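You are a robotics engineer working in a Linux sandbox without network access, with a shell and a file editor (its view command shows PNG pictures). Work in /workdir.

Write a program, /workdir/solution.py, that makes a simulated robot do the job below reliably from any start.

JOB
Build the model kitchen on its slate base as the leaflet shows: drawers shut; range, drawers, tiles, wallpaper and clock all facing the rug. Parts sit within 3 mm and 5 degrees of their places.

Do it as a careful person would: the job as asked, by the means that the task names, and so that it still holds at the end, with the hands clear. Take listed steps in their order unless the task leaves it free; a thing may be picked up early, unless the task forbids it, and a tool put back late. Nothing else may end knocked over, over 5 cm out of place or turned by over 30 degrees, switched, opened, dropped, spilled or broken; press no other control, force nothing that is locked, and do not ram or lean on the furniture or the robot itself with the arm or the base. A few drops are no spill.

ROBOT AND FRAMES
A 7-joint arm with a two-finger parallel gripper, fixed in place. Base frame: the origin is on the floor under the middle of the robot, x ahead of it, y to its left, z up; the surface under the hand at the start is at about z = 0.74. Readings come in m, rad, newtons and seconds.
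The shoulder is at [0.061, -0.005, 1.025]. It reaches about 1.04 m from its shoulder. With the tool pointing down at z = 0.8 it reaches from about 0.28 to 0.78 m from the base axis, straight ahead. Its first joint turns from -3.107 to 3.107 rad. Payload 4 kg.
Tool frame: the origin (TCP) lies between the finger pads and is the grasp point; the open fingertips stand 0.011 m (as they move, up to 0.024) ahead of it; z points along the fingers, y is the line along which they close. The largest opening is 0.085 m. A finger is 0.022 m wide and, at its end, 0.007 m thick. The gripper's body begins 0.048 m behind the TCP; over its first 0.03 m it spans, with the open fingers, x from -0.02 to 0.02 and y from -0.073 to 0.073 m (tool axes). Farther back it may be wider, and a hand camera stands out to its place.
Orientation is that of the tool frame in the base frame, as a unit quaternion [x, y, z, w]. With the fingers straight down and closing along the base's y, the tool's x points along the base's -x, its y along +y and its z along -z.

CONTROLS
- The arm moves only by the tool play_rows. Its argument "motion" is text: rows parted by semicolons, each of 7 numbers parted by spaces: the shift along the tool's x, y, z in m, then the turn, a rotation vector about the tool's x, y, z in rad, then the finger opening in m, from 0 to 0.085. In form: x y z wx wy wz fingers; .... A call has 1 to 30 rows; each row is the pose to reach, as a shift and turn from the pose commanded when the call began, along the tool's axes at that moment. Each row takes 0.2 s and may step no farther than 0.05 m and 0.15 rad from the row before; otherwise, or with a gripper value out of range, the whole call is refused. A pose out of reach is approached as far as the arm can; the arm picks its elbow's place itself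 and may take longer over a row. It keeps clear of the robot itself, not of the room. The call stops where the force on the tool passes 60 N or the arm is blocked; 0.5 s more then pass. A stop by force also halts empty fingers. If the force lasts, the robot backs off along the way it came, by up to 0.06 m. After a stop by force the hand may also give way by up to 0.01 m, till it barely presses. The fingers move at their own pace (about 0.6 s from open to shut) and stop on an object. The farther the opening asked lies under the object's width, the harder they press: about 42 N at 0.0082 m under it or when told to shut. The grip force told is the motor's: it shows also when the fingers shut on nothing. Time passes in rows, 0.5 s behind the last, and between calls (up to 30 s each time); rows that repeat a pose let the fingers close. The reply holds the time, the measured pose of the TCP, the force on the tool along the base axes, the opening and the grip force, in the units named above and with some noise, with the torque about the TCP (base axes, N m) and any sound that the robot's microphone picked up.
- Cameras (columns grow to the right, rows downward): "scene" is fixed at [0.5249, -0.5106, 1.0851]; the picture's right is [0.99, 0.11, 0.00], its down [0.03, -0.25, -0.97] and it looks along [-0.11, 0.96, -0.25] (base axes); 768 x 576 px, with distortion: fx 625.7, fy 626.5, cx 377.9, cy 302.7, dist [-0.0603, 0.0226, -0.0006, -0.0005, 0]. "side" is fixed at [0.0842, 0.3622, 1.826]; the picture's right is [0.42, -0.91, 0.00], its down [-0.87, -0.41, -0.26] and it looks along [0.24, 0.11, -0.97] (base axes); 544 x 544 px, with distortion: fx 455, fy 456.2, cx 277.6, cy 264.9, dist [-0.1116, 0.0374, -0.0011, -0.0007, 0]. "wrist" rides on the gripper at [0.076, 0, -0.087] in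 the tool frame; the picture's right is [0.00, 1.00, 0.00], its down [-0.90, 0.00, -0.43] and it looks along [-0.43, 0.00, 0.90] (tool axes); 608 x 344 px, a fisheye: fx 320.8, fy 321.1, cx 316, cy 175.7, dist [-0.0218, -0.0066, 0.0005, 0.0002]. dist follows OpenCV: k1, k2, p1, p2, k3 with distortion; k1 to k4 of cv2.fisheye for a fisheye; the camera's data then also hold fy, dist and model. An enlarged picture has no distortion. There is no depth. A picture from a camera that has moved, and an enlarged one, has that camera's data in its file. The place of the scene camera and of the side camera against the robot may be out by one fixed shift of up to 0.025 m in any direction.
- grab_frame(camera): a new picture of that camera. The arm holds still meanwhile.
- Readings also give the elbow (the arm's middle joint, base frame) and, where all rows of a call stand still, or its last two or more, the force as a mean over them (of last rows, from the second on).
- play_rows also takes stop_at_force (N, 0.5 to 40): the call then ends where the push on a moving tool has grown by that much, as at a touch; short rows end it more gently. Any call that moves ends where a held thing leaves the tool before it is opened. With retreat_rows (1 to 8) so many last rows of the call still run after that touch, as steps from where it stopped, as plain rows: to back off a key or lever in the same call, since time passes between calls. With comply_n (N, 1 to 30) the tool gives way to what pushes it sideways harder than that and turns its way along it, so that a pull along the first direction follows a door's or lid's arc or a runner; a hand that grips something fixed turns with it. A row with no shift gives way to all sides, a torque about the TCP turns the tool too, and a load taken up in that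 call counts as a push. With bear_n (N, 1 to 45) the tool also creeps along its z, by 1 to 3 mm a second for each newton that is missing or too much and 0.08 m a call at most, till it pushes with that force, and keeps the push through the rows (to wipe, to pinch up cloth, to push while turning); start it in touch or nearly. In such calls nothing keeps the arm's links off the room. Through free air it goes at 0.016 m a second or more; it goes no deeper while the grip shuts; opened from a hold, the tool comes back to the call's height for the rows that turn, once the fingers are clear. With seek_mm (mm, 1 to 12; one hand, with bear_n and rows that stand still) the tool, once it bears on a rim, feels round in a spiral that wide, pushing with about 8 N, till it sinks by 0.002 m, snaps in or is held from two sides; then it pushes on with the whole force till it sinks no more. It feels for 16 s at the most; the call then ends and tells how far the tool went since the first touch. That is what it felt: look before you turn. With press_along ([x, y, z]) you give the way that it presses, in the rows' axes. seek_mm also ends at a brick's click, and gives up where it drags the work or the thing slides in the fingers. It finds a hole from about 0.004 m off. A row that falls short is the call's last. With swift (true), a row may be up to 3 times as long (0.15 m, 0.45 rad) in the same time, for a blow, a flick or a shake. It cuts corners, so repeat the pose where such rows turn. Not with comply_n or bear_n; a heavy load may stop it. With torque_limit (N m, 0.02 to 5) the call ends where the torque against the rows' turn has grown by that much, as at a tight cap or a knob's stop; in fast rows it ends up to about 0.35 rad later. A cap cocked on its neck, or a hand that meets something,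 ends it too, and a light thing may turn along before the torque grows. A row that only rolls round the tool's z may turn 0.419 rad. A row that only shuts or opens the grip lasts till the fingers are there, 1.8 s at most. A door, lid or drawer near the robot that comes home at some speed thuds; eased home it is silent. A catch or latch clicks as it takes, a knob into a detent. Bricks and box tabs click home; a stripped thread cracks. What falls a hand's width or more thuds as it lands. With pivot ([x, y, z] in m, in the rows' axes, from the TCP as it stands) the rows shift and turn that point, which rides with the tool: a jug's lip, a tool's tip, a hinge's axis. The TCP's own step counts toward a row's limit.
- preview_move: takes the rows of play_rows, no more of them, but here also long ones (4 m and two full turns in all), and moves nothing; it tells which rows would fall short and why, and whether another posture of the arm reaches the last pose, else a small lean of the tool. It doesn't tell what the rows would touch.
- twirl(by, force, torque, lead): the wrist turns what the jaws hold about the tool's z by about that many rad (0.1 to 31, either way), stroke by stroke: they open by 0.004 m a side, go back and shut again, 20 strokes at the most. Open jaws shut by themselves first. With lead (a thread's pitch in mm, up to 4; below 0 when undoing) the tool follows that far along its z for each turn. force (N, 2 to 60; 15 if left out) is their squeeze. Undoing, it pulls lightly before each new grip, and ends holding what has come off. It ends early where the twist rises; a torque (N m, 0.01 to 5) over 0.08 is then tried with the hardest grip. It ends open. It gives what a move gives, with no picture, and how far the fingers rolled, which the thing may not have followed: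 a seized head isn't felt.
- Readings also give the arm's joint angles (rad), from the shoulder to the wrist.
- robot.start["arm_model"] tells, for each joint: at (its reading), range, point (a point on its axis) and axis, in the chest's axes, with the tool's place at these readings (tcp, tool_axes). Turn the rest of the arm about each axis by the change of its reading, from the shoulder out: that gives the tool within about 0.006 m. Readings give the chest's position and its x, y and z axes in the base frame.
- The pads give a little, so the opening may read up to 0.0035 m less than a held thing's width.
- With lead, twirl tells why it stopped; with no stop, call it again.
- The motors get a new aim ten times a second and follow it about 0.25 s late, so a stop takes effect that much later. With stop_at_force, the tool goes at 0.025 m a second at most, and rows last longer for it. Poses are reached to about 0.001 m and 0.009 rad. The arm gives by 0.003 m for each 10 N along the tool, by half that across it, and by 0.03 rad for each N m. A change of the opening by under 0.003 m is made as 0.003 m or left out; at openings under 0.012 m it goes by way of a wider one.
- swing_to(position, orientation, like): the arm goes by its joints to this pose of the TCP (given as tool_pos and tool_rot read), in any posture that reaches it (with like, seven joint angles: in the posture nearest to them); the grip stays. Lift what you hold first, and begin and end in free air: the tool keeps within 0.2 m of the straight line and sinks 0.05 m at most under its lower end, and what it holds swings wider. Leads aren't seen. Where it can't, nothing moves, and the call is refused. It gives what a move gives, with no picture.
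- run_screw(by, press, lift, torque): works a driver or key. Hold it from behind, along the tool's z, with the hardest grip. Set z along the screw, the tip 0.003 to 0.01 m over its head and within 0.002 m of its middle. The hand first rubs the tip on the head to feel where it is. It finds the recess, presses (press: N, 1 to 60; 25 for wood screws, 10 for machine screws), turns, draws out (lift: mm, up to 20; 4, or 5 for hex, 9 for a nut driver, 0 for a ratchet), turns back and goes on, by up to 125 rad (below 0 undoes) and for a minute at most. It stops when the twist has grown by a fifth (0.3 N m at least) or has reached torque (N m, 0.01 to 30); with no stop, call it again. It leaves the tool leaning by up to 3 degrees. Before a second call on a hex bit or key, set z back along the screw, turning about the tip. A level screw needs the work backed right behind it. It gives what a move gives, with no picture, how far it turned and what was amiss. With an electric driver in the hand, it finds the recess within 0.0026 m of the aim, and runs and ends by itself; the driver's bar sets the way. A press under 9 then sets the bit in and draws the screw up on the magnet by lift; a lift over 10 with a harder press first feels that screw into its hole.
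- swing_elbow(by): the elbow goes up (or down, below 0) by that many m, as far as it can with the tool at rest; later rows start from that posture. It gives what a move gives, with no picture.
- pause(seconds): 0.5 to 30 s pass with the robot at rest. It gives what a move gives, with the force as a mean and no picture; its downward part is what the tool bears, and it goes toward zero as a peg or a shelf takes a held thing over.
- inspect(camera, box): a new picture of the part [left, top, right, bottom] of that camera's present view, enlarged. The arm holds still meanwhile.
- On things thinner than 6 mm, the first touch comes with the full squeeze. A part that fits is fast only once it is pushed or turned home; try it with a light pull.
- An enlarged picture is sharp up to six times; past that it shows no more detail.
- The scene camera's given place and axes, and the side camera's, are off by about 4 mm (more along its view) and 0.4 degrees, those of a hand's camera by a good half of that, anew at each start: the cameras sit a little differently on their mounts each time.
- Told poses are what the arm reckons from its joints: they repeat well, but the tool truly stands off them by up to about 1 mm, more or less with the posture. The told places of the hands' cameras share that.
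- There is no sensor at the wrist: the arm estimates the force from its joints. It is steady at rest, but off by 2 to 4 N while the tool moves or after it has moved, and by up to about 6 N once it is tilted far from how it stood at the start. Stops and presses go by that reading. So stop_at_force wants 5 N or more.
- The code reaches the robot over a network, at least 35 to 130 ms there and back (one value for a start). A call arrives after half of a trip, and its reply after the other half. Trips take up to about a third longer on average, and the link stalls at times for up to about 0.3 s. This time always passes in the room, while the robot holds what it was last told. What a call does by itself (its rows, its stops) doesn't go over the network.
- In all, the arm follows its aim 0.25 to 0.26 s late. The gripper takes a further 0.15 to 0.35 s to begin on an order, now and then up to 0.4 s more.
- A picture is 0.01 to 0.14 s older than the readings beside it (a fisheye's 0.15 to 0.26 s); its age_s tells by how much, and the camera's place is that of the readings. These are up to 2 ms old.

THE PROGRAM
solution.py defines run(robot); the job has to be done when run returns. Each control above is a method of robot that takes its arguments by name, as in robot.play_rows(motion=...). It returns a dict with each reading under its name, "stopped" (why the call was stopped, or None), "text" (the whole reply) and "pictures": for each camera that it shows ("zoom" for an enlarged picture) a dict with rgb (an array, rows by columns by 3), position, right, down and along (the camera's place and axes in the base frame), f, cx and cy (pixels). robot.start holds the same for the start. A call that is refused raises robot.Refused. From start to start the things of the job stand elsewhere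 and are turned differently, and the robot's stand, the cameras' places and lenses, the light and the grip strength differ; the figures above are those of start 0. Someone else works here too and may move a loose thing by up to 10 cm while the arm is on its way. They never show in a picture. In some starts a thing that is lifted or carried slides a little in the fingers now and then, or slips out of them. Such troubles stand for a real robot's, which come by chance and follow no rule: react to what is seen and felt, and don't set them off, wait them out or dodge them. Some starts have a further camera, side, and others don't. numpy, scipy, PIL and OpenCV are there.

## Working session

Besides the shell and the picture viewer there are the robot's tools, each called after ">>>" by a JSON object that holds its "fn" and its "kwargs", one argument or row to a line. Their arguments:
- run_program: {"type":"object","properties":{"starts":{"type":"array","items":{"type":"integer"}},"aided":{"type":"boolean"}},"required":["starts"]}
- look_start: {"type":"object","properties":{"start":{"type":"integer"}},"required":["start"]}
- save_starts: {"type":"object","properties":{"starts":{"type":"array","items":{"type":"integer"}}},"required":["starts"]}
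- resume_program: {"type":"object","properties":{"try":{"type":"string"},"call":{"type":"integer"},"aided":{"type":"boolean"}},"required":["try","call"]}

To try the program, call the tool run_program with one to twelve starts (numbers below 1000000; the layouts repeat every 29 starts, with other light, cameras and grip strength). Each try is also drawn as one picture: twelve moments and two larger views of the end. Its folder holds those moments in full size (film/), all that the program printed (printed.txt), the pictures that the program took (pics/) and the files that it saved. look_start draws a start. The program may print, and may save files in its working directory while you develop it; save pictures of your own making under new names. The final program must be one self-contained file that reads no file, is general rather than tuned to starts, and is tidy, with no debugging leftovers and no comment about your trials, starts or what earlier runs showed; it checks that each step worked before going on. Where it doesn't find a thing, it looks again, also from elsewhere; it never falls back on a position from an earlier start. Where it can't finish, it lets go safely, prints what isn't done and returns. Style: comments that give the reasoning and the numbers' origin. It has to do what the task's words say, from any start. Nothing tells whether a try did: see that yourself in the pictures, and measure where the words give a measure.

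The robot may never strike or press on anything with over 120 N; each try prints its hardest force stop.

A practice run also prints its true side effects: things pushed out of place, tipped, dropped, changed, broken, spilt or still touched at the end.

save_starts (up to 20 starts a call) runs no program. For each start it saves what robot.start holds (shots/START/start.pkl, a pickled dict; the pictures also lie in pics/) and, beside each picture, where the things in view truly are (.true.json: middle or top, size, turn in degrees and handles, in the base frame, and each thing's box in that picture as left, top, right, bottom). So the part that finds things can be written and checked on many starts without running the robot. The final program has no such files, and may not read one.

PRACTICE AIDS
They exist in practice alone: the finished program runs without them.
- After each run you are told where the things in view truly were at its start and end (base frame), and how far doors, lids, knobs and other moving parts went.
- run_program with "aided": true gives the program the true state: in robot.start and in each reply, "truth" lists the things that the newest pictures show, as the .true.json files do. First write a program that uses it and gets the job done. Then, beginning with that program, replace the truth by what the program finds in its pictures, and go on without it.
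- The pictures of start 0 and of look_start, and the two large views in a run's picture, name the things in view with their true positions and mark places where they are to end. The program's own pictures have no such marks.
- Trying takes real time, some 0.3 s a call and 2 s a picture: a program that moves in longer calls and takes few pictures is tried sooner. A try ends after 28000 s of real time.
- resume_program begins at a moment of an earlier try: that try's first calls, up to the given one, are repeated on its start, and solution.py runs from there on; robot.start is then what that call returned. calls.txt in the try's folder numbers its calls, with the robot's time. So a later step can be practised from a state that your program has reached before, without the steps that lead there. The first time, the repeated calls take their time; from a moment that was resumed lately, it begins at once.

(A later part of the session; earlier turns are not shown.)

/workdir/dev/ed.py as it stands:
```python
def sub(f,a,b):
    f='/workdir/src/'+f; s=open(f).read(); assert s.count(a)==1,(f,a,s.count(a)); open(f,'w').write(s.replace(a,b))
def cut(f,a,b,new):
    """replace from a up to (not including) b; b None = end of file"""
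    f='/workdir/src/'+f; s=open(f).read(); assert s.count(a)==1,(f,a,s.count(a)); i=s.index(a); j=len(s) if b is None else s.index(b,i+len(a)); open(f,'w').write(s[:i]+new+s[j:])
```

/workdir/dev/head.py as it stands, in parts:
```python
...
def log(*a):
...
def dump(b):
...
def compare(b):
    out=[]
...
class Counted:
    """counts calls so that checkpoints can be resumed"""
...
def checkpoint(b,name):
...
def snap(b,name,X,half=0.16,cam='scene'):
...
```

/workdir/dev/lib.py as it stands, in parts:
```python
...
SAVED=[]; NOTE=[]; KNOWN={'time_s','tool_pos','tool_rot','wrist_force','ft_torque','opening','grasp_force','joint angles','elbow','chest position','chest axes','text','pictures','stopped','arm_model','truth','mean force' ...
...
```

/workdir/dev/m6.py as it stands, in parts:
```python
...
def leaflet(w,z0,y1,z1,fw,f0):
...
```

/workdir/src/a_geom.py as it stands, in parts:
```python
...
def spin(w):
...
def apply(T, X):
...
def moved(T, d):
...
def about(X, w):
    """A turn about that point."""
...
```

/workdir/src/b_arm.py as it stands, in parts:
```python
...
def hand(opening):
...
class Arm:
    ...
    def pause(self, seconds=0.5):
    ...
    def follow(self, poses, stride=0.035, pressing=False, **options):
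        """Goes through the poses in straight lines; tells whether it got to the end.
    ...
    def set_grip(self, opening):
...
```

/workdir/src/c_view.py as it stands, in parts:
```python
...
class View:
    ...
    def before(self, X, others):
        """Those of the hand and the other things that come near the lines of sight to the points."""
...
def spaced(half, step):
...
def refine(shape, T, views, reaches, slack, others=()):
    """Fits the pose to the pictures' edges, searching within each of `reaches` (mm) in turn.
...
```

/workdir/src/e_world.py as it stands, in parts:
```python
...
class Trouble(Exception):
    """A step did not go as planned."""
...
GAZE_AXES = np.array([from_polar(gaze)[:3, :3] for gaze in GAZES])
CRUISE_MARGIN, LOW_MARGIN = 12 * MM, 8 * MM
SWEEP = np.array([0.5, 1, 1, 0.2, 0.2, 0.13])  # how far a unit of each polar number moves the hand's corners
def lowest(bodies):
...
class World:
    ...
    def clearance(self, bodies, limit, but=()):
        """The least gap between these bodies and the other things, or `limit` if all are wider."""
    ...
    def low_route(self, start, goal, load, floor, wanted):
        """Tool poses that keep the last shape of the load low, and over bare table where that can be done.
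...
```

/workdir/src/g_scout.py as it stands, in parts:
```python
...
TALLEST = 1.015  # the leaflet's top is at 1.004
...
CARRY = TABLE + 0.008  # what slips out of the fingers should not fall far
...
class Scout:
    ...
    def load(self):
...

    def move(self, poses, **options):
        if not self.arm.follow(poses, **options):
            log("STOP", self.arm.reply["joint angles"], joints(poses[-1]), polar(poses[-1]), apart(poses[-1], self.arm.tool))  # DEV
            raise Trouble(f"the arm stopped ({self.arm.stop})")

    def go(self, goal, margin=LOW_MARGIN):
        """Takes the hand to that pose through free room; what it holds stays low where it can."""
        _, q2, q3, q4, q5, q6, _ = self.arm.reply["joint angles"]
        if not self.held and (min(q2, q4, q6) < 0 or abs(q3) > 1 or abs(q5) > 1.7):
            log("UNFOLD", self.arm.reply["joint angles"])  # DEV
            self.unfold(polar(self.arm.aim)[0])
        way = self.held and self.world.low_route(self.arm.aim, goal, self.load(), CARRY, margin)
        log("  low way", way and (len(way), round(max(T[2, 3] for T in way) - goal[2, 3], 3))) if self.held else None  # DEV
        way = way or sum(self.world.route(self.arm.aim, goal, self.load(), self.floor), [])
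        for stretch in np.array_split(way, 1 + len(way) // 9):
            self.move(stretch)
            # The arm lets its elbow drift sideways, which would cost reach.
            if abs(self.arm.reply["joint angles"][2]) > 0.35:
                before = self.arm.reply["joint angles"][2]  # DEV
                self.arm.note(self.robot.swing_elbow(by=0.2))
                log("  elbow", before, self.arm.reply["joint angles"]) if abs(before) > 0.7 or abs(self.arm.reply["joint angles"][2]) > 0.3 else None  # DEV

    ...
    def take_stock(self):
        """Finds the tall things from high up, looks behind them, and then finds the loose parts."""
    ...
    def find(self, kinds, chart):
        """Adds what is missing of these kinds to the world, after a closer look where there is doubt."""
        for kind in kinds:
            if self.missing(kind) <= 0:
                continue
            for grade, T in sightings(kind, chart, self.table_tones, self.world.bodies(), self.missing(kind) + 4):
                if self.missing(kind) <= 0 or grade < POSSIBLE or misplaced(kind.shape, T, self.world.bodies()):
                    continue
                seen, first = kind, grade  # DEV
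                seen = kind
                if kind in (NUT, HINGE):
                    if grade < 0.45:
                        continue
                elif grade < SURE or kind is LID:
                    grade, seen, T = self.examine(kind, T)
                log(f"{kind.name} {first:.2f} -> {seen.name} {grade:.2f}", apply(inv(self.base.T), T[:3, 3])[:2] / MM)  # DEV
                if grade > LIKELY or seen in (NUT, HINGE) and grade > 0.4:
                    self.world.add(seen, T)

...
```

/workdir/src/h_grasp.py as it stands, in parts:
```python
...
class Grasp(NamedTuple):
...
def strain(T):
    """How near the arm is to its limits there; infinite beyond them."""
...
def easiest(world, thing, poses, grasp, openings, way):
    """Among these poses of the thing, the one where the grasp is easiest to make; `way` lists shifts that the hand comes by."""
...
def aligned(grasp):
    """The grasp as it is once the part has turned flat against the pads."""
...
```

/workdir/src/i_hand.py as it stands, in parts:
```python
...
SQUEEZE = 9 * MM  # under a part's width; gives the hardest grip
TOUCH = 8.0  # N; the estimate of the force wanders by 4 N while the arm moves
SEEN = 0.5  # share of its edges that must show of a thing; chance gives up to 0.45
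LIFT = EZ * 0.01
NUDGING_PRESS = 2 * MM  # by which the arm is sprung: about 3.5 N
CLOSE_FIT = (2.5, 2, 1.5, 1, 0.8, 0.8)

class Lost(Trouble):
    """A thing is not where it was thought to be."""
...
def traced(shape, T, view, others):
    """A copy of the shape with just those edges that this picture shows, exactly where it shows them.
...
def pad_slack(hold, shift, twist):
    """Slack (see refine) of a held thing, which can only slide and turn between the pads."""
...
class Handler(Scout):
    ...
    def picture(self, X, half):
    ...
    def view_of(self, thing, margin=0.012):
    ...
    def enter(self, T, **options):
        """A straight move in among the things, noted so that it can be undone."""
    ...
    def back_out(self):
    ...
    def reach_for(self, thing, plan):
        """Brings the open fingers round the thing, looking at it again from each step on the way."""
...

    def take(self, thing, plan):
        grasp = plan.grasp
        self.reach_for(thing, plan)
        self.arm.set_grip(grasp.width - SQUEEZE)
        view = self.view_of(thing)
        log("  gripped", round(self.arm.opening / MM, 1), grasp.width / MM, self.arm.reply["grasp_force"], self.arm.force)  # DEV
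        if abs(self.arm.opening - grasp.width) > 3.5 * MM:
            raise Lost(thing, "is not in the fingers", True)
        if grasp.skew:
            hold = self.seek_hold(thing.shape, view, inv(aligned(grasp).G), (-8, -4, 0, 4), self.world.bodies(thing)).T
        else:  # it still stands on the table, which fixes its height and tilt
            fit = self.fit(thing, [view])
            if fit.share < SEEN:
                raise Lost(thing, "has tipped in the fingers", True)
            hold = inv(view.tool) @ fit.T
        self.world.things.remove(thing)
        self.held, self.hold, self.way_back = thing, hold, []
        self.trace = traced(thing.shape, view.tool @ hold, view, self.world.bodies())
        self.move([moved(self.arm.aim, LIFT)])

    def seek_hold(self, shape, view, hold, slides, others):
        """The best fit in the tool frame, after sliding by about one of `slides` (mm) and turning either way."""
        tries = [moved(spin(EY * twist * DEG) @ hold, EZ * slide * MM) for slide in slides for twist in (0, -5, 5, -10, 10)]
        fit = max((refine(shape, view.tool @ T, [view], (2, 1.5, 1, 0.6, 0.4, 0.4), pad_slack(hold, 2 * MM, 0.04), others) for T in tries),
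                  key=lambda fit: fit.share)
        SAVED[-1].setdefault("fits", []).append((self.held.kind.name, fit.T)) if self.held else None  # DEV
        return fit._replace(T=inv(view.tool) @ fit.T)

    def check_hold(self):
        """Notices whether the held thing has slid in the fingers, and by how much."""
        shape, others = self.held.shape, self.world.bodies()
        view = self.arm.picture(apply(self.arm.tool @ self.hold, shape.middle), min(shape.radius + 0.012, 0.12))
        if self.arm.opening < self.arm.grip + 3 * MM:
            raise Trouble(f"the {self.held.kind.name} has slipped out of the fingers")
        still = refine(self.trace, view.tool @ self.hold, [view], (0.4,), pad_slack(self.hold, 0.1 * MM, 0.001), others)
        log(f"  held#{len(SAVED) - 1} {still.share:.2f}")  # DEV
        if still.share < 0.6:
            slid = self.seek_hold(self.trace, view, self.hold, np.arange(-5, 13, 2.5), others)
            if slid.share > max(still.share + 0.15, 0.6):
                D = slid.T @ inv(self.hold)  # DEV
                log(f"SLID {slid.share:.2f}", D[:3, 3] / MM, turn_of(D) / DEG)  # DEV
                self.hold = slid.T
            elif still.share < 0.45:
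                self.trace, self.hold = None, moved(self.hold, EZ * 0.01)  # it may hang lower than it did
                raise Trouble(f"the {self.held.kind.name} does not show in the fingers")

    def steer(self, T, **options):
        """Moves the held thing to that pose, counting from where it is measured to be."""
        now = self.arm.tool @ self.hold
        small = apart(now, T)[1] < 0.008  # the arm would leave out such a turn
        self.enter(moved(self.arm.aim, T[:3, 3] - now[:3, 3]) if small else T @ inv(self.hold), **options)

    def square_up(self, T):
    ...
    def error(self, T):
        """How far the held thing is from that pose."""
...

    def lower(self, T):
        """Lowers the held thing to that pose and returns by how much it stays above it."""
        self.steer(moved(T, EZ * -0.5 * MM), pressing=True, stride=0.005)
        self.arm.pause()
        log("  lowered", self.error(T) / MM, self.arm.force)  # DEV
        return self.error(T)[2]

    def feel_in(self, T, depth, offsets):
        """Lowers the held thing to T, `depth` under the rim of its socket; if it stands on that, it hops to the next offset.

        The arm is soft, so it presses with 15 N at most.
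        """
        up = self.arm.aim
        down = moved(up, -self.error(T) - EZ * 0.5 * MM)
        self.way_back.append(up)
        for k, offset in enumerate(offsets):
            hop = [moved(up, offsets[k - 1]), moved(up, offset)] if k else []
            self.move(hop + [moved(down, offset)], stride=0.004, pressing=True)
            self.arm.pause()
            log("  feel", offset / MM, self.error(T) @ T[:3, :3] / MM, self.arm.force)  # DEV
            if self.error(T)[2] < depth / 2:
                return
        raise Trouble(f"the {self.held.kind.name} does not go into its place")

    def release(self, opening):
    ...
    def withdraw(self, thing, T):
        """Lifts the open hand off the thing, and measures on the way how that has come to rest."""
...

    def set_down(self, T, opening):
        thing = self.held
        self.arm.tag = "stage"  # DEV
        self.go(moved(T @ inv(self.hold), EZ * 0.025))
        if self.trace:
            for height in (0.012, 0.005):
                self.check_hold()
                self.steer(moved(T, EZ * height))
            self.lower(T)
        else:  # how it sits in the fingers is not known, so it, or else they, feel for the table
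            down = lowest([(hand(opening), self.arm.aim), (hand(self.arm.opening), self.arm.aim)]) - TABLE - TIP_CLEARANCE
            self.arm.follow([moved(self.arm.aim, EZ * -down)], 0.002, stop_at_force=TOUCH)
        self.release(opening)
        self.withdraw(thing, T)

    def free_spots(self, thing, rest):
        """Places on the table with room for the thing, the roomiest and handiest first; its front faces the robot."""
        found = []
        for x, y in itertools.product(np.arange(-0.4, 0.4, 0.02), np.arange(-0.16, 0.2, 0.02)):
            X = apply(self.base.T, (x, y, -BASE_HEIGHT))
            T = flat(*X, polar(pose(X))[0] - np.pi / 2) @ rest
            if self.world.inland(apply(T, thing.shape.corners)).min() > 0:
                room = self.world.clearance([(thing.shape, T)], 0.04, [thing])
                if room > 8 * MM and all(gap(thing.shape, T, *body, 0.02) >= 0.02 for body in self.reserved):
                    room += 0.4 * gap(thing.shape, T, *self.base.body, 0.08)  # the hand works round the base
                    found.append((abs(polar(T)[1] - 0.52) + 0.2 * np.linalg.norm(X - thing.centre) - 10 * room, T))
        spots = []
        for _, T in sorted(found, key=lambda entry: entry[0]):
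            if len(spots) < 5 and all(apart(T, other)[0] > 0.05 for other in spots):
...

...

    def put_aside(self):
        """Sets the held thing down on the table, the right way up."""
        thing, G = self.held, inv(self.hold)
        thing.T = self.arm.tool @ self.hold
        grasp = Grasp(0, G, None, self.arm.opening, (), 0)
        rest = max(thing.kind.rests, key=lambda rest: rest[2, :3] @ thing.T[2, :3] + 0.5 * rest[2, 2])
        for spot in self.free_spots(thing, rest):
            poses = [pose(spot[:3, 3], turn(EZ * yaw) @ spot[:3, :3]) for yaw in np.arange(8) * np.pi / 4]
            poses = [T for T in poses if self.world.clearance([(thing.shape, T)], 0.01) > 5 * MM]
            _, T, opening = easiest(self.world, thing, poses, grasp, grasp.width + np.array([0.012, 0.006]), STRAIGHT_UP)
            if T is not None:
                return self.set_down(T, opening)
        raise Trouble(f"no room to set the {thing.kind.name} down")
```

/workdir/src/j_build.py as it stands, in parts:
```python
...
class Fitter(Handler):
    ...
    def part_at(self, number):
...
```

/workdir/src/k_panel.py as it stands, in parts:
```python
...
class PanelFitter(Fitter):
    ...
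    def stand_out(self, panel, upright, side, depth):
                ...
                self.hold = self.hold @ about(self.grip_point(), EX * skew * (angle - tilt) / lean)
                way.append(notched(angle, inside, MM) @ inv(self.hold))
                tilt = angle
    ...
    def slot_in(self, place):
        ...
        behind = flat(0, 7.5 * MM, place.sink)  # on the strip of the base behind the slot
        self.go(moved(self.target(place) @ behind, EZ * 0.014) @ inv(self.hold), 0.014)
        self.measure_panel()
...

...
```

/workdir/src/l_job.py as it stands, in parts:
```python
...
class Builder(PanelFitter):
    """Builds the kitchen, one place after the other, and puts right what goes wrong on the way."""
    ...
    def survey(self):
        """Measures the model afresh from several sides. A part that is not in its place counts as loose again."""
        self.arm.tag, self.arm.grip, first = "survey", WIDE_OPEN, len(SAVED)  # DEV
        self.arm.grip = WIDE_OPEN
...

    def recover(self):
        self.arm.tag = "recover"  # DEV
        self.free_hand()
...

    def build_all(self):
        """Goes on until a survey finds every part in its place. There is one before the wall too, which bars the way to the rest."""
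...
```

```bash
cd /workdir; cat > /tmp/e.py <<'E'
exec(open('/workdir/dev/ed.py').read())
cut('i_hand.py','    def take(self, thing, plan):','    def check_hold(self):','''    def take(self, thing, plan):
        grasp = plan.grasp
        self.reach_for(thing, plan)
        self.arm.set_grip(grasp.width - SQUEEZE)
        log("  gripped", round(self.arm.opening / MM, 1), grasp.width / MM, self.arm.reply["grasp_force"], self.arm.force)  # DEV
        if not -3.5 * MM < self.arm.opening - grasp.width < 3.5 * MM + 0.04 * abs(grasp.skew):
            raise Lost(thing, "is not in the fingers", True)
        hold = inv(aligned(grasp).G)
        if not grasp.skew:  # it still stands on the table, which fixes its height and tilt
            view = self.view_of(thing)
            fit = self.fit(thing, [view])
            if fit.share < SEEN:
                raise Lost(thing, "has tipped in the fingers", True)
            hold = inv(view.tool) @ fit.T
        self.world.things.remove(thing)
        self.held, self.hold, self.way_back, self.trace = thing, hold, [], None
        self.move([moved(self.arm.aim, LIFT * (1 + abs(grasp.skew)))])
        if grasp.skew:
            view = self.held_view()
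            self.hold = self.seek_hold(thing.shape, view, hold, (-8, -4, 0, 4), 0.04).T
        self.trace = traced(thing.shape, view.tool @ self.hold, view, self.world.bodies())

    def held_view(self):
        shape = self.held.shape
        view = self.arm.picture(apply(self.arm.tool @ self.hold, shape.middle), min(shape.radius + 0.012, 0.12))
        if self.arm.opening < self.arm.grip + 3 * MM:
            raise Trouble(f"the {self.held.kind.name} has slipped out of the fingers")
        return view

    def seek_hold(self, shape, view, hold, slides, rocking=0.0):
        """The best fit in the tool frame, after sliding by about one of `slides` (mm) and turning either way."""
        twists = spaced(15 * DEG, min(5 * DEG, 4 * MM / shape.radius))
        tries = [moved(spin(EY * twist) @ hold, EZ * slide * MM) for slide in slides for twist in twists[np.argsort(np.abs(twists))]]
        slack, others = pad_slack(hold, 2 * MM, 0.04) + rocking * np.r_[0.02 * np.abs(hold[1, :3]), np.abs(hold[0, :3])], self.world.bodies()
        fit = max((refine(shape, view.tool @ T, [view], (2, 1.5, 1, 0.6, 0.4, 0.4), slack, others) for T in tries), key=lambda fit: fit.share)
        SAVED[-1].setdefault("fits", []).append((self.held.kind.name, fit.T))  # DEV
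        return fit._replace(T=inv(view.tool) @ fit.T)

''')
sub('i_hand.py','''        shape, others = self.held.shape, self.world.bodies()
        view = self.arm.picture(apply(self.arm.tool @ self.hold, shape.middle), min(shape.radius + 0.012, 0.12))
        if self.arm.opening < self.arm.grip + 3 * MM:
            raise Trouble(f"the {self.held.kind.name} has slipped out of the fingers")
        still = refine(self.trace, view.tool @ self.hold, [view], (0.4,), pad_slack(self.hold, 0.1 * MM, 0.001), others)
''','''        view = self.held_view()
        still = refine(self.trace, view.tool @ self.hold, [view], (0.4,), pad_slack(self.hold, 0.1 * MM, 0.001), self.world.bodies())
''')
sub('i_hand.py','np.arange(-5, 13, 2.5), others)','np.arange(-5, 13, 2.5))')
sub('i_hand.py','''        self.enter(moved(self.arm.aim, T[:3, 3] - now[:3, 3]) if small else T @ inv(self.hold), **options)
''','''        aim = moved(self.arm.aim, T[:3, 3] - now[:3, 3]) if small else T @ inv(self.hold)
        self.mind_hand(aim)
        self.enter(aim, **options)

    def mind_hand(self, T):
        """A part that has slid in the fingers can call for a pose of the hand that was not planned for."""
        body = [(hand(self.arm.opening), T)]
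        if min(lowest(body) - TABLE, self.world.clearance(body, 0)) < -GRAZE:
            raise Trouble(f"the {self.held.kind.name} sits too badly in the fingers")
''')
sub('i_hand.py','''        self.way_back.append(up)
        for k, offset''','''        self.mind_hand(moved(down, EZ * depth / 3))
        self.way_back.append(up)
        for k, offset''')
sub('i_hand.py','LIFT = EZ * 0.01\n','LIFT = EZ * 0.01\nGRAZE = 1.5 * MM  # the hand\'s shape is drawn about that much too large\n')
cut('i_hand.py','    def set_down(self, T, opening):','    def free_spots(','''    def set_down(self, T, opening):
        thing = self.held
        self.arm.tag = "stage"  # DEV
        self.go(moved(T @ inv(self.hold), EZ * 0.025))
        for height in (0.012, 0.005):
            self.check_hold()
            self.steer(moved(T, EZ * height))
        self.steer(T, pressing=True, stride=0.005)
        self.arm.pause()
        log("  lowered", self.error(T) / MM, self.arm.force)  # DEV
        self.release(opening)
        self.withdraw(thing, T)

    def let_down(self, T):
        """Lowers the hand from that pose until it, or what it holds, touches the table, and lets go."""
        thing, opening = self.held, min(self.arm.opening + 0.012, WIDE_OPEN)
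        log("let down", thing.kind.name)  # DEV
        self.go(T)
        down = lowest([(hand(opening), T), (hand(self.arm.opening), T)]) - TABLE - TIP_CLEARANCE
        self.arm.follow([moved(T, EZ * -down)], 0.002, stop_at_force=TOUCH)
        self.release(opening)
        self.way_back = []
        self.move([moved(self.arm.aim, EZ * 0.06)])
        raise Lost(thing, "has been let down as it hung", True)

''')
cut('i_hand.py','    def lower(self, T):','    def feel_in(','')
cut('i_hand.py','    def put_aside(self):',None,'''    def put_aside(self):
        """Sets the held thing down on the table: the right way up if that can be done, else as it hangs in the fingers."""
        thing, grasp = self.held, Grasp(0, inv(self.hold), None, self.arm.opening, (), 0)
        thing.T, yaws = self.arm.tool @ self.hold, np.array([0, 1, -1, 2, -2, 3, -3, 4]) * np.pi / 4
        rest = max(thing.kind.rests, key=lambda rest: rest[2, :3] @ thing.T[2, :3] + 0.5 * rest[2, 2])
        spots = self.free_spots(thing, rest)
        for spot in spots if self.trace else ():
            poses = [about(spot[:3, 3], EZ * yaw) @ spot for yaw in yaws]
            poses = [T for T in poses if self.world.clearance([(thing.shape, T)], 0.01) > 5 * MM]
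            _, T, opening = easiest(self.world, thing, poses, grasp, grasp.width + np.array([0.012, 0.006]), STRAIGHT_UP)
            if T is not None:
                return self.set_down(T, opening)
        for yaw, spot in itertools.product(yaws, spots):
            T = about(spot[:3, 3], EZ * yaw) @ moved(self.arm.tool, spot[:3, 3] - thing.centre)
            T = moved(T, EZ * (TABLE - lowest([(shape, T @ G) for shape, G in self.load()])))
            bodies = [(shape, moved(T, EZ * rise) @ G) for shape, G in self.load() for rise in (0, 0.03, 0.06)]
            if strain(T) + strain(moved(T, EZ * 0.06)) < np.inf and self.world.clearance(bodies, 0.012) > 0.01:
                return self.let_down(moved(T, EZ * 0.02))
        raise Trouble(f"no room to set the {thing.kind.name} down")
''')
sub('g_scout.py','def go(self, goal, margin=LOW_MARGIN):','def go(self, goal):')
sub('g_scout.py','''        way = self.held and self.world.low_route(self.arm.aim, goal, self.load(), CARRY, margin)
''','''        # A part may slide on the way, and turn by 8 degrees.
        way = self.held and self.world.low_route(self.arm.aim, goal, self.load(), CARRY, LOW_MARGIN + 0.13 * min(self.held.shape.radius, 0.1))
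''')
sub('k_panel.py','@ inv(self.hold), 0.014)','@ inv(self.hold))')
sub('e_world.py','12 * MM, 8 * MM','12 * MM, 7 * MM')
E
python3 /tmp/e.py; grep -n "def spaced" -A4 src/c_view.py; cat src/c_view.py | sed -n 1,175p
```

```text
141:def spaced(half, step):
142-    n = int(np.ceil(half / step))
143-    return np.linspace(-half, half, 2 * n + 1)
144-
145-


# ---------------------------------------------------------------- pictures and model fits

class View:
    """An enlarged (hence undistorted) picture of the wrist camera."""

    def __init__(self, picture, mount, opening):
        self.told = pose(picture["position"], np.array([picture[k] for k in ("right", "down", "along")]).T)
        self.told[:3, :3] = turn(turn_of(self.told))
        self.mount, self.opening, self.tool = mount, opening, self.told @ inv(CAMERA)
        self.blockers = [(hand_shape(round(opening / MM))[1], self.tool)]
        self.f, self.centre = picture["f"], np.array([picture["cx"], picture["cy"]])
        self.rgb = picture["rgb"]
        self.picture = picture  # DEV
        self.size = np.array(self.rgb.shape[1::-1])
        # Logarithms make an edge's strength independent of the light; the two colour
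        # differences count double as shadows hardly show in them.
        r, g, b = cv2.split(np.log(cv2.GaussianBlur(self.rgb.astype(np.float32), (0, 0), 0.7) + 12))
        self.tones = cv2.merge([(r + g + b) / 3, 1.5 * (r - g), 1.0 * (g - b)])
        self.fields = {}

    @property
    def camera(self):
        return self.told @ self.mount

    @property
    def eye(self):
        return self.camera[:3, 3]

    def project(self, X):
        Y = apply(inv(self.camera), X)
        return self.f * Y[..., :2] / np.maximum(Y[..., 2:], 1e-3) + self.centre

    def rays(self, u):
        u = np.atleast_2d(u)
        return np.c_[(u - self.centre) / self.f, np.ones(len(u))] @ self.camera[:3, :3].T

    def sample(self, image, u):
        u = u.astype(np.float32).reshape(len(u), -1, 2)
        return cv2.remap(image, u, None, cv2.INTER_LINEAR, borderMode=cv2.BORDER_REPLICATE)

    def field(self, blur):
        """Edge directions of the picture, smoothed over about `blur` pixels."""
        blur = 2.0 ** np.clip(np.round(np.log2(blur)), 0, 3)
        if blur not in self.fields:
            self.fields[blur] = edge_field(self.tones, blur)
        return self.fields[blur]

    def uncovered(self, others=()):
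        """A picture that is 1 wherever neither the hand nor one of the other things shows."""
        mask = np.zeros(self.size[::-1], np.float32)
        mask[3:-3, 3:-3] = 1
        for shape, T in (*self.blockers, *others):
            for solid in shape.solids:
                u = np.clip(self.project(apply(T, solid)), -1e5, 1e5).astype(np.int32)
                cv2.fillConvexPoly(mask, cv2.convexHull(u), 0)
        return cv2.erode(mask, np.ones((7, 7)))

    def shows(self, X, others=(), border=4):
        """Which points lie in the picture with none of the other things in front."""
        u = self.project(X)
        ok = ((u > border) & (u < self.size - border)).all(1)
        for shape, T in self.before(X[ok], others) if ok.any() else ():
            back = inv(T)
            ok[ok] = ~shape.hides(apply(back, X[ok]), apply(back, self.eye), 0.3 * MM)
        return ok

    def before(self, X, others):
        """Those of the hand and the other things that come near the lines of sight to the points."""
        bodies, middle, eye = [*self.blockers, *others], X.mean(0), self.eye
        centres = np.array([apply(T, shape.middle) for shape, T in bodies]).reshape(-1, 3)
        s = np.clip((centres - eye) @ (middle - eye) / np.sum((middle - eye) ** 2), 0, 1)
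        off = np.linalg.norm(eye + s[:, None] * (middle - eye) - centres, axis=1) - np.linalg.norm(X - middle, axis=1).max()
        return [body for body, d in zip(bodies, off) if d < body[0].radius]

    def outline(self, shape, T, others=()):
        """Indices of the shape's edge points that should show as edges."""
        eye = apply(inv(T), self.eye)
        sight = unit(eye - shape.p)
        a, b = np.sum(shape.n1 * sight, 1), np.sum(shape.n2 * sight, 1)
        i = np.flatnonzero(shape.sharp & (((a > 0) != (b > 0)) | (shape.crease & (a > 0.03) & (b > 0.03))))
        i = i[self.shows(apply(T, shape.p[i]), others)]
        return i[~shape.hides(shape.p[i], eye)]

    def match(self, shape, T, reach, others=()):
        """Searches the picture within `reach` (m) across each model edge.

        Returns per edge point: its index, its place, the direction in which a shift of it shows,
        the offset (m) of the picture's edge along that, a weight, and its length in the picture (m).
        """
        i = self.outline(shape, T, others)
        if not len(i):
            return i, np.zeros((0, 3)), np.zeros((0, 3)), np.zeros(0), np.zeros(0), np.zeros(0)
        X, span = apply(T, shape.p[i]), shape.span[i] @ T[:3, :3].T
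        normal = np.cross(span, unit(X - self.eye))
        length, normal = np.linalg.norm(normal, axis=1), unit(normal)
        u = self.project(X)
        along = self.project(X + span / 2) - self.project(X - span / 2)
        across = unit(along[:, ::-1] * [1, -1])
        scale = np.sum((self.project(X + MM * normal) - u) * across, 1) / MM
        across, scale = across * np.sign(scale)[:, None], np.maximum(np.abs(scale), 1)
        n = int(np.clip(reach * np.median(scale), 2, 60)) + 2
        steps = np.arange(-n - 0.5, n + 1)
        line = u[:, None] + steps[:, None] * across[:, None]
        slope = np.diff(sum(self.sample(self.tones, line + s * along[:, None]) for s in (-0.4, -0.2, 0, 0.2, 0.4)) / 5, axis=1)
        strength = np.linalg.norm(slope, axis=2)
        side = np.sign(np.sum((shape.bright[i] @ T[:3, :3].T) * normal, 1))
        strength[side[:, None] * slope[..., 0] < 0] *= 0.1
        mid, offsets = strength[:, 1:-1], np.arange(-n + 1, n)
        peaks = (mid >= strength[:, :-2]) & (mid > strength[:, 2:])
        clarity = mid ** 2 / (mid ** 2 + EDGE_CONTRAST ** 2)
        k = np.argmax(peaks * clarity * mid ** 0.3 * np.exp(-(offsets / n) ** 2), 1)
        rows = np.arange(len(i))
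        left, top, right = (strength[rows, k + d] for d in range(3))
        shift = offsets[k] + 0.5 * (left - right) / np.minimum(left - 2 * top + right, -1e-9)
        found = peaks[rows, k]
        return i, X, normal, np.where(found, shift, n) / scale, found * clarity[rows, k] ** 2, length


EDGE_CONTRAST = 0.015  # step in log tone per pixel at which an edge stands out from the grain
LAYER = 4 * MM  # between a chart's layers; half of it shifts an edge by 1 mm in a slanting view


def tukey(residual, limit):
    return np.clip(1 - (residual / limit) ** 2, 0, 1) ** 2


def edge_field(tones, blur, floor=1.0):
    """Cosine and sine of twice the angle of the edge normal, fading to 0 where nothing stands out.

    Doubling the angle makes it the same for dark-on-light and light-on-dark.
    """
    smooth = cv2.GaussianBlur(tones, (0, 0), blur / 2)
    gx, gy = (cv2.Sobel(smooth, -1, *d, scale=1 / 8) for d in ((1, 0), (0, 1)))
    xx, yy, xy = (cv2.transform(v, np.ones((1, 3))) for v in (gx * gx, gy * gy, gx * gy))
    energy = xx + yy + (floor * EDGE_CONTRAST / np.sqrt(blur)) ** 2
    return cv2.GaussianBlur(cv2.merge([(xx - yy) / energy, 2 * xy / energy]), (0, 0), blur * 0.6)


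def spaced(half, step):
    n = int(np.ceil(half / step))
    return np.linspace(-half, half, 2 * n + 1)


def search(shape, poses, shifts, views, step, others=()):
    """Score of every pose under every shift, by how well the model's edges lie on the pictures'."""
    scores = np.zeros((len(poses), len(shifts)))
    for k, T in enumerate(poses):
        total = 0
        for view in views:
            i = view.outline(shape, T, others)
            i = i[::1 + len(i) // 160]
            if len(i) < 3:
                continue
            X, span = apply(T, shape.p[i]), shape.span[i] @ T[:3, :3].T
            along = view.project(X + span / 2) - view.project(X - span / 2)
            length, (dx, dy) = np.linalg.norm(along, axis=1), unit(along).T
            field = view.field(0.8 * step * view.f / np.linalg.norm(T[:3, 3] - view.eye))
            seen = view.sample(field, view.project(X[:, None] + shifts))
            scores[k] += (length * (dy * dy - dx * dx)) @ seen[..., 0] - (length * 2 * dx * dy) @ seen[..., 1]
            total += length.sum()
        scores[k] /= max(total, 1e-9)
    return scores


class Fit(NamedTuple):
    T: np.ndarray
    share: float  # of the model's edges that were found in the pictures
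    length: float  # of the model's edges

    @property
    def evidence(self):
        """Edges found, less what chance would give; unlike the share it grows with the detail explained."""
        return self.length * (self.share - 0.4)
```

```bash
cd /workdir; cat > src/m_run.py <<'E'


def run(robot):
    builder = Builder(robot)
    try:
        builder.take_stock()
        builder.build_all()
        print("The kitchen is built, and all its parts were measured in their places.")
    except (Trouble, robot.Refused) as trouble:
        undone = [place.kind.name for number, place in enumerate(PLACES) if not builder.part_at(number)]
        print(f"Not finished: {trouble}. Not built in: {', '.join(undone) or 'nothing, but the last check failed'}.")
    try:
        builder.let_go()
    except (Trouble, robot.Refused) as trouble:
        print(f"The hand could not be taken clear: {trouble}.")
E
cat > src/0_head.txt <<'E'
"""Builds the model kitchen on its slate base, in the order of its leaflet.

All seeing is done with the wrist camera: shapes of the parts are fitted to the edges in enlarged
pictures. The base's printed pattern calibrates that camera to about 0.3 mm, which the pegs and
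slots need. Each part is measured before it is taken, in the fingers, and after it is set in; one
that has been moved, or has slipped out, is searched for and taken anew. At the end the whole
model is measured again.
"""
E
cat > dev/make.py <<'E'
# assembles solution.py from src (drops "# DEV" lines)
import glob,re,subprocess,sys
out=open('/workdir/src/0_head.txt').read()
for f in sorted(glob.glob('/workdir/src/[a-z]_*.py')):
    out+=''.join(l for l in open(f) if not l.rstrip().endswith('# DEV'))
dst=sys.argv[1] if len(sys.argv)>1 else '/workdir/solution.py'
open(dst,'w').write(out); compile(out,dst,'exec')
for w in ('log(','SAVED','KNOWN','.tag','snap(','checkpoint'):
    for l in out.split('\n'):
        if w in l and 'np.log(' not in l: print('LEFT',l)
print(len(out.split('\n')),'lines')
E
cat > /tmp/e.py <<'E'
exec(open('/workdir/dev/ed.py').read())
sub('l_job.py','''    def recover(self):
''','''    def let_go(self):
        """Leaves the hand empty, open and high above the table, whatever has gone before."""
        if self.held and self.arm.opening > self.arm.grip + 3 * MM:
            try:
                self.back_out()
                self.put_aside()
            except Trouble:
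                if self.held:  # wherever it is, it is lowered until it rests on something
                    self.arm.follow([moved(self.arm.aim, EZ * (TABLE - lowest(self.load_at(self.arm.aim))))], 0.004, stop_at_force=TOUCH)
                    self.release(self.arm.opening + 8 * MM)
        self.held = None
        self.back_out()
        self.move([moved(self.arm.aim, EZ * max(TALLEST + 0.03 - self.arm.aim[2, 3], 0))])
        self.arm.set_grip(WIDE_OPEN)

    def recover(self):
''')
sub('g_scout.py','''    def move(self, poses, **options):
''','''    def load_at(self, T):
        return [(shape, T @ G) for shape, G in self.load()]

    def move(self, poses, **options):
''')
sub('i_hand.py','lowest([(shape, T @ G) for shape, G in self.load()])','lowest(self.load_at(T))')
sub('i_hand.py','[(shape, moved(T, EZ * rise) @ G) for shape, G in self.load() for rise in (0, 0.03, 0.06)]','[body for rise in (0, 0.03, 0.06) for body in self.load_at(moved(T, EZ * rise))]')
sub('g_scout.py','seen, first = kind, grade  # DEV','first = grade  # DEV')
sub('l_job.py','self.arm.tag, self.arm.grip, first = "survey", WIDE_OPEN, len(SAVED)  # DEV','self.arm.tag, first = "survey", len(SAVED)  # DEV')
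E
python3 /tmp/e.py; python3 dev/make.py /tmp/final.py; python3 -m pyflakes /tmp/final.py 2>&1 | head; cat > dev/sol_std.py <<'E'
exec(open('/workdir/dev/head.py').read())
def run(robot):
    b=Builder(Counted(robot)); ROBOT.append(b)
    try:
        b.take_stock(); compare(b); checkpoint(b,'stock'); del SAVED[:]
        b.build_all(); log('DONE')
    except Exception: log(traceback.format_exc())
    try: b.let_go()
    except Exception: log(traceback.format_exc())
    log('CPU',round(time.process_time())); dump(b)
E
cp dev/sol_std.py solution.py; df -h /workdir | tail -1; du -sh runs
```

```text
python3.13: No module named pyflakes
/dev/vda        252G   11G   71G  14% /
9.2G	runsTraceback (most recent call last):
  File "/workdir/dev/make.py", line 7, in <module>
    open(dst,'w').write(out); compile(out,dst,'exec')
                              ~~~~~~~^^^^^^^^^^^^^^^^
  File "/tmp/final.py", line 2416
    elif place.kind in IN_RACK:
    ^^^^
IndentationError: expected an indented block after 'if' statement on line 2415
```

>>> {"fn": "run_program", "kwargs": {
  "starts": [0,8,10,11]
}}

```text
start 0: the program ran to its end; ended at 6081 s after 3062 calls; force stops 0; side effects: none; picture: runs/043_start0/film.png
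truly, at the start (base frame, m): model range middle [0.253, 0.615, 0.778], turned -35.0 degrees; model hotplate lid middle [0.015, 0.649, 0.746], turned 38.0 degrees; model hotplate lid middle [0.074, 0.616, 0.746], turned 36.0 degrees; model scone board middle [0.518, 0.253, 0.749], turned -68.0 degrees; model unit carcass middle [0.241, 0.397, 0.776], turned -46.0 degrees; model worktop middle [0.138, 0.57, 0.744], turned -47.0 degrees; model drawer middle [0.59, 0.284, 0.749], turned 74.0 degrees; model drawer middle [0.618, 0.111, 0.749], turned 102.0 degrees; model drawer middle [0.42, 0.243, 0.749], turned 126.0 degrees; model unit carcass middle [0.111, 0.703, 0.776], turned -15.0 degrees; model worktop middle [0.187, 0.502, 0.744], turned -49.0 degrees; model drawer middle [0.349, 0.29, 0.749], turned 132.0 degrees; model drawer middle [0.674, 0.328, 0.749], turned 104.0 degrees; model drawer middle [0.602, 0.428, 0.749], turned 71.0 degrees; model tile panel middle [0.332, 0.76, 0.81], turned -26.0 degrees; model wallpaper wall middle [0.351, 0.8, 0.843], turned -26.0 degrees
truly, at the end (base frame, m): model range middle [0.406, 0.448, 0.8], turned -45.0 degrees; model hotplate lid middle [0.566, 0.128, 0.746], turned -38.0 degrees; model hotplate lid middle [0.411, 0.444, 0.84], turned 36.0 degrees; model scone board middle [0.377, 0.479, 0.843], turned 20.0 degrees; model unit carcass middle [0.339, 0.518, 0.798], turned -45.0 degrees; model worktop middle [0.475, 0.379, 0.835], turned -45.0 degrees; model drawer middle [0.336, 0.515, 0.78], turned -45.0 degrees; model drawer middle [0.473, 0.377, 0.819], turned -45.0 degrees; model drawer middle [0.473, 0.378, 0.799], turned -45.0 degrees; model unit carcass middle [0.476, 0.381, 0.798], turned -45.0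 degrees; model worktop middle [0.337, 0.517, 0.835], turned -45.0 degrees; model drawer middle [0.473, 0.378, 0.78], turned -45.0 degrees; model drawer middle [0.336, 0.516, 0.819], turned -45.0 degrees; model drawer middle [0.336, 0.515, 0.799], turned -45.0 degrees; model tile panel middle [0.332, 0.76, 0.81], turned -26.0 degrees; model wallpaper wall middle [0.351, 0.8, 0.843], turned -26.0 degrees

start 8: the program ran to its end; ended at 6822 s after 3583 calls; force stops 0; side effects: none; picture: runs/043_start8/film.png
truly, at the start (base frame, m): model range middle [0.232, 0.656, 0.778], turned -39.0 degrees; model hotplate lid middle [0.062, 0.662, 0.746], turned -33.0 degrees; model hotplate lid middle [-0.015, 0.7, 0.746], turned -89.0 degrees; model scone board middle [0.272, 0.305, 0.749], turned -126.0 degrees; model unit carcass middle [0.102, 0.718, 0.776], turned 34.0 degrees; model worktop middle [0.0, 0.569, 0.744], turned 87.0 degrees; model drawer middle [0.427, 0.13, 0.749], turned 144.0 degrees; model drawer middle [0.463, 0.277, 0.749], turned -42.0 degrees; model drawer middle [0.53, 0.424, 0.749], turned 90.0 degrees; model unit carcass middle [0.117, 0.602, 0.776], turned -21.0 degrees; model worktop middle [0.092, 0.519, 0.744], turned 136.0 degrees; model drawer middle [0.21, 0.358, 0.749], turned 12.0 degrees; model drawer middle [0.365, 0.207, 0.749], turned 4.0 degrees; model drawer middle [0.574, 0.266, 0.749], turned 110.0 degrees; model tile panel middle [0.283, 0.739, 0.81], turned -33.0 degrees; model wallpaper wall middle [0.307, 0.776, 0.843], turned -33.0 degrees
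truly, at the end (base frame, m): model range middle [0.335, 0.448, 0.8], turned -45.0 degrees; model hotplate lid middle [0.34, 0.443, 0.84], turned -33.0 degrees; model hotplate lid middle [0.072, 0.523, 0.746], turned -104.0 degrees; model scone board middle [0.306, 0.478, 0.843], turned -81.0 degrees; model unit carcass middle [0.405, 0.381, 0.798], turned -45.0 degrees; model worktop middle [0.404, 0.379, 0.835], turned -45.0 degrees; model drawer middle [0.402, 0.378, 0.799], turned -45.0 degrees; model drawer middle [0.264, 0.516, 0.78], turned -44.0 degrees; model drawer middle [0.266, 0.515, 0.819], turned -44.0 degrees; model unit carcass middle [0.268, 0.518, 0.798], turned -44.0 degrees; model worktop middle [0.266, 0.516, 0.835], turned 136.0 degrees; model drawer middle [0.265, 0.515, 0.799], turned -44.0 degrees; model drawer middle [0.402, 0.378, 0.78], turned -45.0 degrees; model drawer middle [0.402, 0.378, 0.819], turned -45.0 degrees; model tile panel middle [0.283, 0.739, 0.81], turned -33.0 degrees; model wallpaper wall middle [0.307, 0.776, 0.843], turned -33.0 degrees

start 10: the program ran to its end; ended at 3954 s after 2420 calls; force stops 0; side effects: none; picture: runs/043_start10/film.png
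truly, at the start (base frame, m): model range middle [0.488, 0.26, 0.778], turned -86.0 degrees; model hotplate lid middle [0.422, 0.304, 0.746], turned -65.0 degrees; model hotplate lid middle [0.591, 0.45, 0.746], turned 95.0 degrees; model scone board middle [0.448, -0.165, 0.749], turned -71.0 degrees; model unit carcass middle [0.366, 0.449, 0.776], turned 8.0 degrees; model worktop middle [0.451, 0.42, 0.744], turned 74.0 degrees; model drawer middle [0.374, -0.145, 0.749], turned 178.0 degrees; model drawer middle [0.476, -0.272, 0.749], turned -73.0 degrees; model drawer middle [0.347, 0.095, 0.749], turned -180.0 degrees; model unit carcass middle [0.778, 0.202, 0.776], turned 100.0 degrees; model worktop middle [0.349, 0.277, 0.744], turned 76.0 degrees; model drawer middle [0.362, -0.236, 0.749], turned -73.0 degrees; model drawer middle [0.4, -0.367, 0.749], turned 41.0 degrees; model drawer middle [0.634, -0.284, 0.749], turned -113.0 degrees; model tile panel middle [0.583, 0.293, 0.81], turned -96.0 degrees; model wallpaper wall middle [0.627, 0.288, 0.843], turned -96.0 degrees
truly, at the end (base frame, m): model range middle [0.504, 0.03, 0.8], turned -90.0 degrees; model hotplate lid middle [0.503, 0.024, 0.84], turned -65.0 degrees; model hotplate lid middle [0.503, -0.015, 0.84], turned -109.0 degrees; model scone board middle [0.503, 0.072, 0.843], turned 48.0 degrees; model unit carcass middle [0.506, 0.127, 0.798], turned -90.0 degrees; model worktop middle [0.504, 0.127, 0.835], turned 90.0 degrees; model drawer middle [0.502, -0.067, 0.799], turned -90.0 degrees; model drawer middle [0.502, 0.128, 0.78], turned -90.0 degrees; model drawer middle [0.502, -0.067, 0.78], turned -90.0 degrees; model unit carcass middle [0.506, -0.067, 0.798],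 turned -90.0 degrees; model worktop middle [0.504, -0.067, 0.835], turned 90.0 degrees; model drawer middle [0.502, 0.127, 0.819], turned -90.0 degrees; model drawer middle [0.502, -0.067, 0.819], turned -90.0 degrees; model drawer middle [0.502, 0.127, 0.799], turned -90.0 degrees; model tile panel middle [0.534, 0.03, 0.81], turned -90.0 degrees; model wallpaper wall middle [0.619, 0.293, 0.843], turned -96.0 degrees

start 11: the program ran to its end; ended at 1897 s after 1521 calls; force stops 0; side effects: none; picture: runs/043_start11/film.png
truly, at the start (base frame, m): model range middle [0.029, 0.604, 0.778], turned -31.0 degrees; model hotplate lid middle [0.35, 0.575, 0.746], turned 143.0 degrees; model hotplate lid middle [0.167, 0.672, 0.746], turned 16.0 degrees; model scone board middle [0.691, 0.321, 0.749], turned -15.0 degrees; model unit carcass middle [0.203, 0.595, 0.776], turned -61.0 degrees; model worktop middle [0.145, 0.5, 0.744], turned -45.0 degrees; model drawer middle [0.474, 0.193, 0.749], turned -134.0 degrees; model drawer middle [0.572, 0.138, 0.749], turned -169.0 degrees; model drawer middle [0.636, 0.269, 0.749], turned -34.0 degrees; model unit carcass middle [0.271, 0.506, 0.776], turned -54.0 degrees; model worktop middle [0.316, 0.329, 0.744], turned -148.0 degrees; model drawer middle [0.39, 0.233, 0.749], turned 59.0 degrees; model drawer middle [0.608, 0.027, 0.749], turned 45.0 degrees; model drawer middle [0.551, 0.248, 0.749], turned -143.0 degrees; model tile panel middle [0.343, 0.726, 0.81], turned -55.0 degrees; model wallpaper wall middle [0.379, 0.751, 0.843], turned -55.0 degrees
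truly, at the end (base frame, m): model range middle [0.441, 0.412, 0.8], turned -45.0 degrees; model hotplate lid middle [0.473, 0.381, 0.84], turned -36.0 degrees; model hotplate lid middle [0.446, 0.408, 0.84], turned 30.0 degrees; model scone board middle [0.412, 0.442, 0.843], turned -60.0 degrees; model unit carcass middle [0.51, 0.345, 0.798], turned -45.0 degrees; model worktop middle [0.373, 0.481, 0.835], turned -45.0 degrees; model drawer middle [0.372, 0.48, 0.799], turned -45.0 degrees; model drawer middle [0.506, 0.34, 0.819], turned -44.0 degrees; model drawer middle [0.371, 0.48, 0.78], turned -45.0 degrees; model unit carcass middle [0.375, 0.482, 0.798], turned -45.0 degrees; model worktop middle [0.509, 0.343, 0.835], turned 135.0 degrees; model drawer middle [0.508, 0.341, 0.78], turned -45.0 degrees; model drawer middle [0.507, 0.341, 0.799], turned -45.0 degrees; model drawer middle [0.372, 0.479, 0.819], turned -45.0 degrees; model tile panel middle [0.286, 0.682, 0.756], turned -56.0 degrees; model wallpaper wall middle [0.37, 0.747, 0.843], turned -55.0 degrees
```

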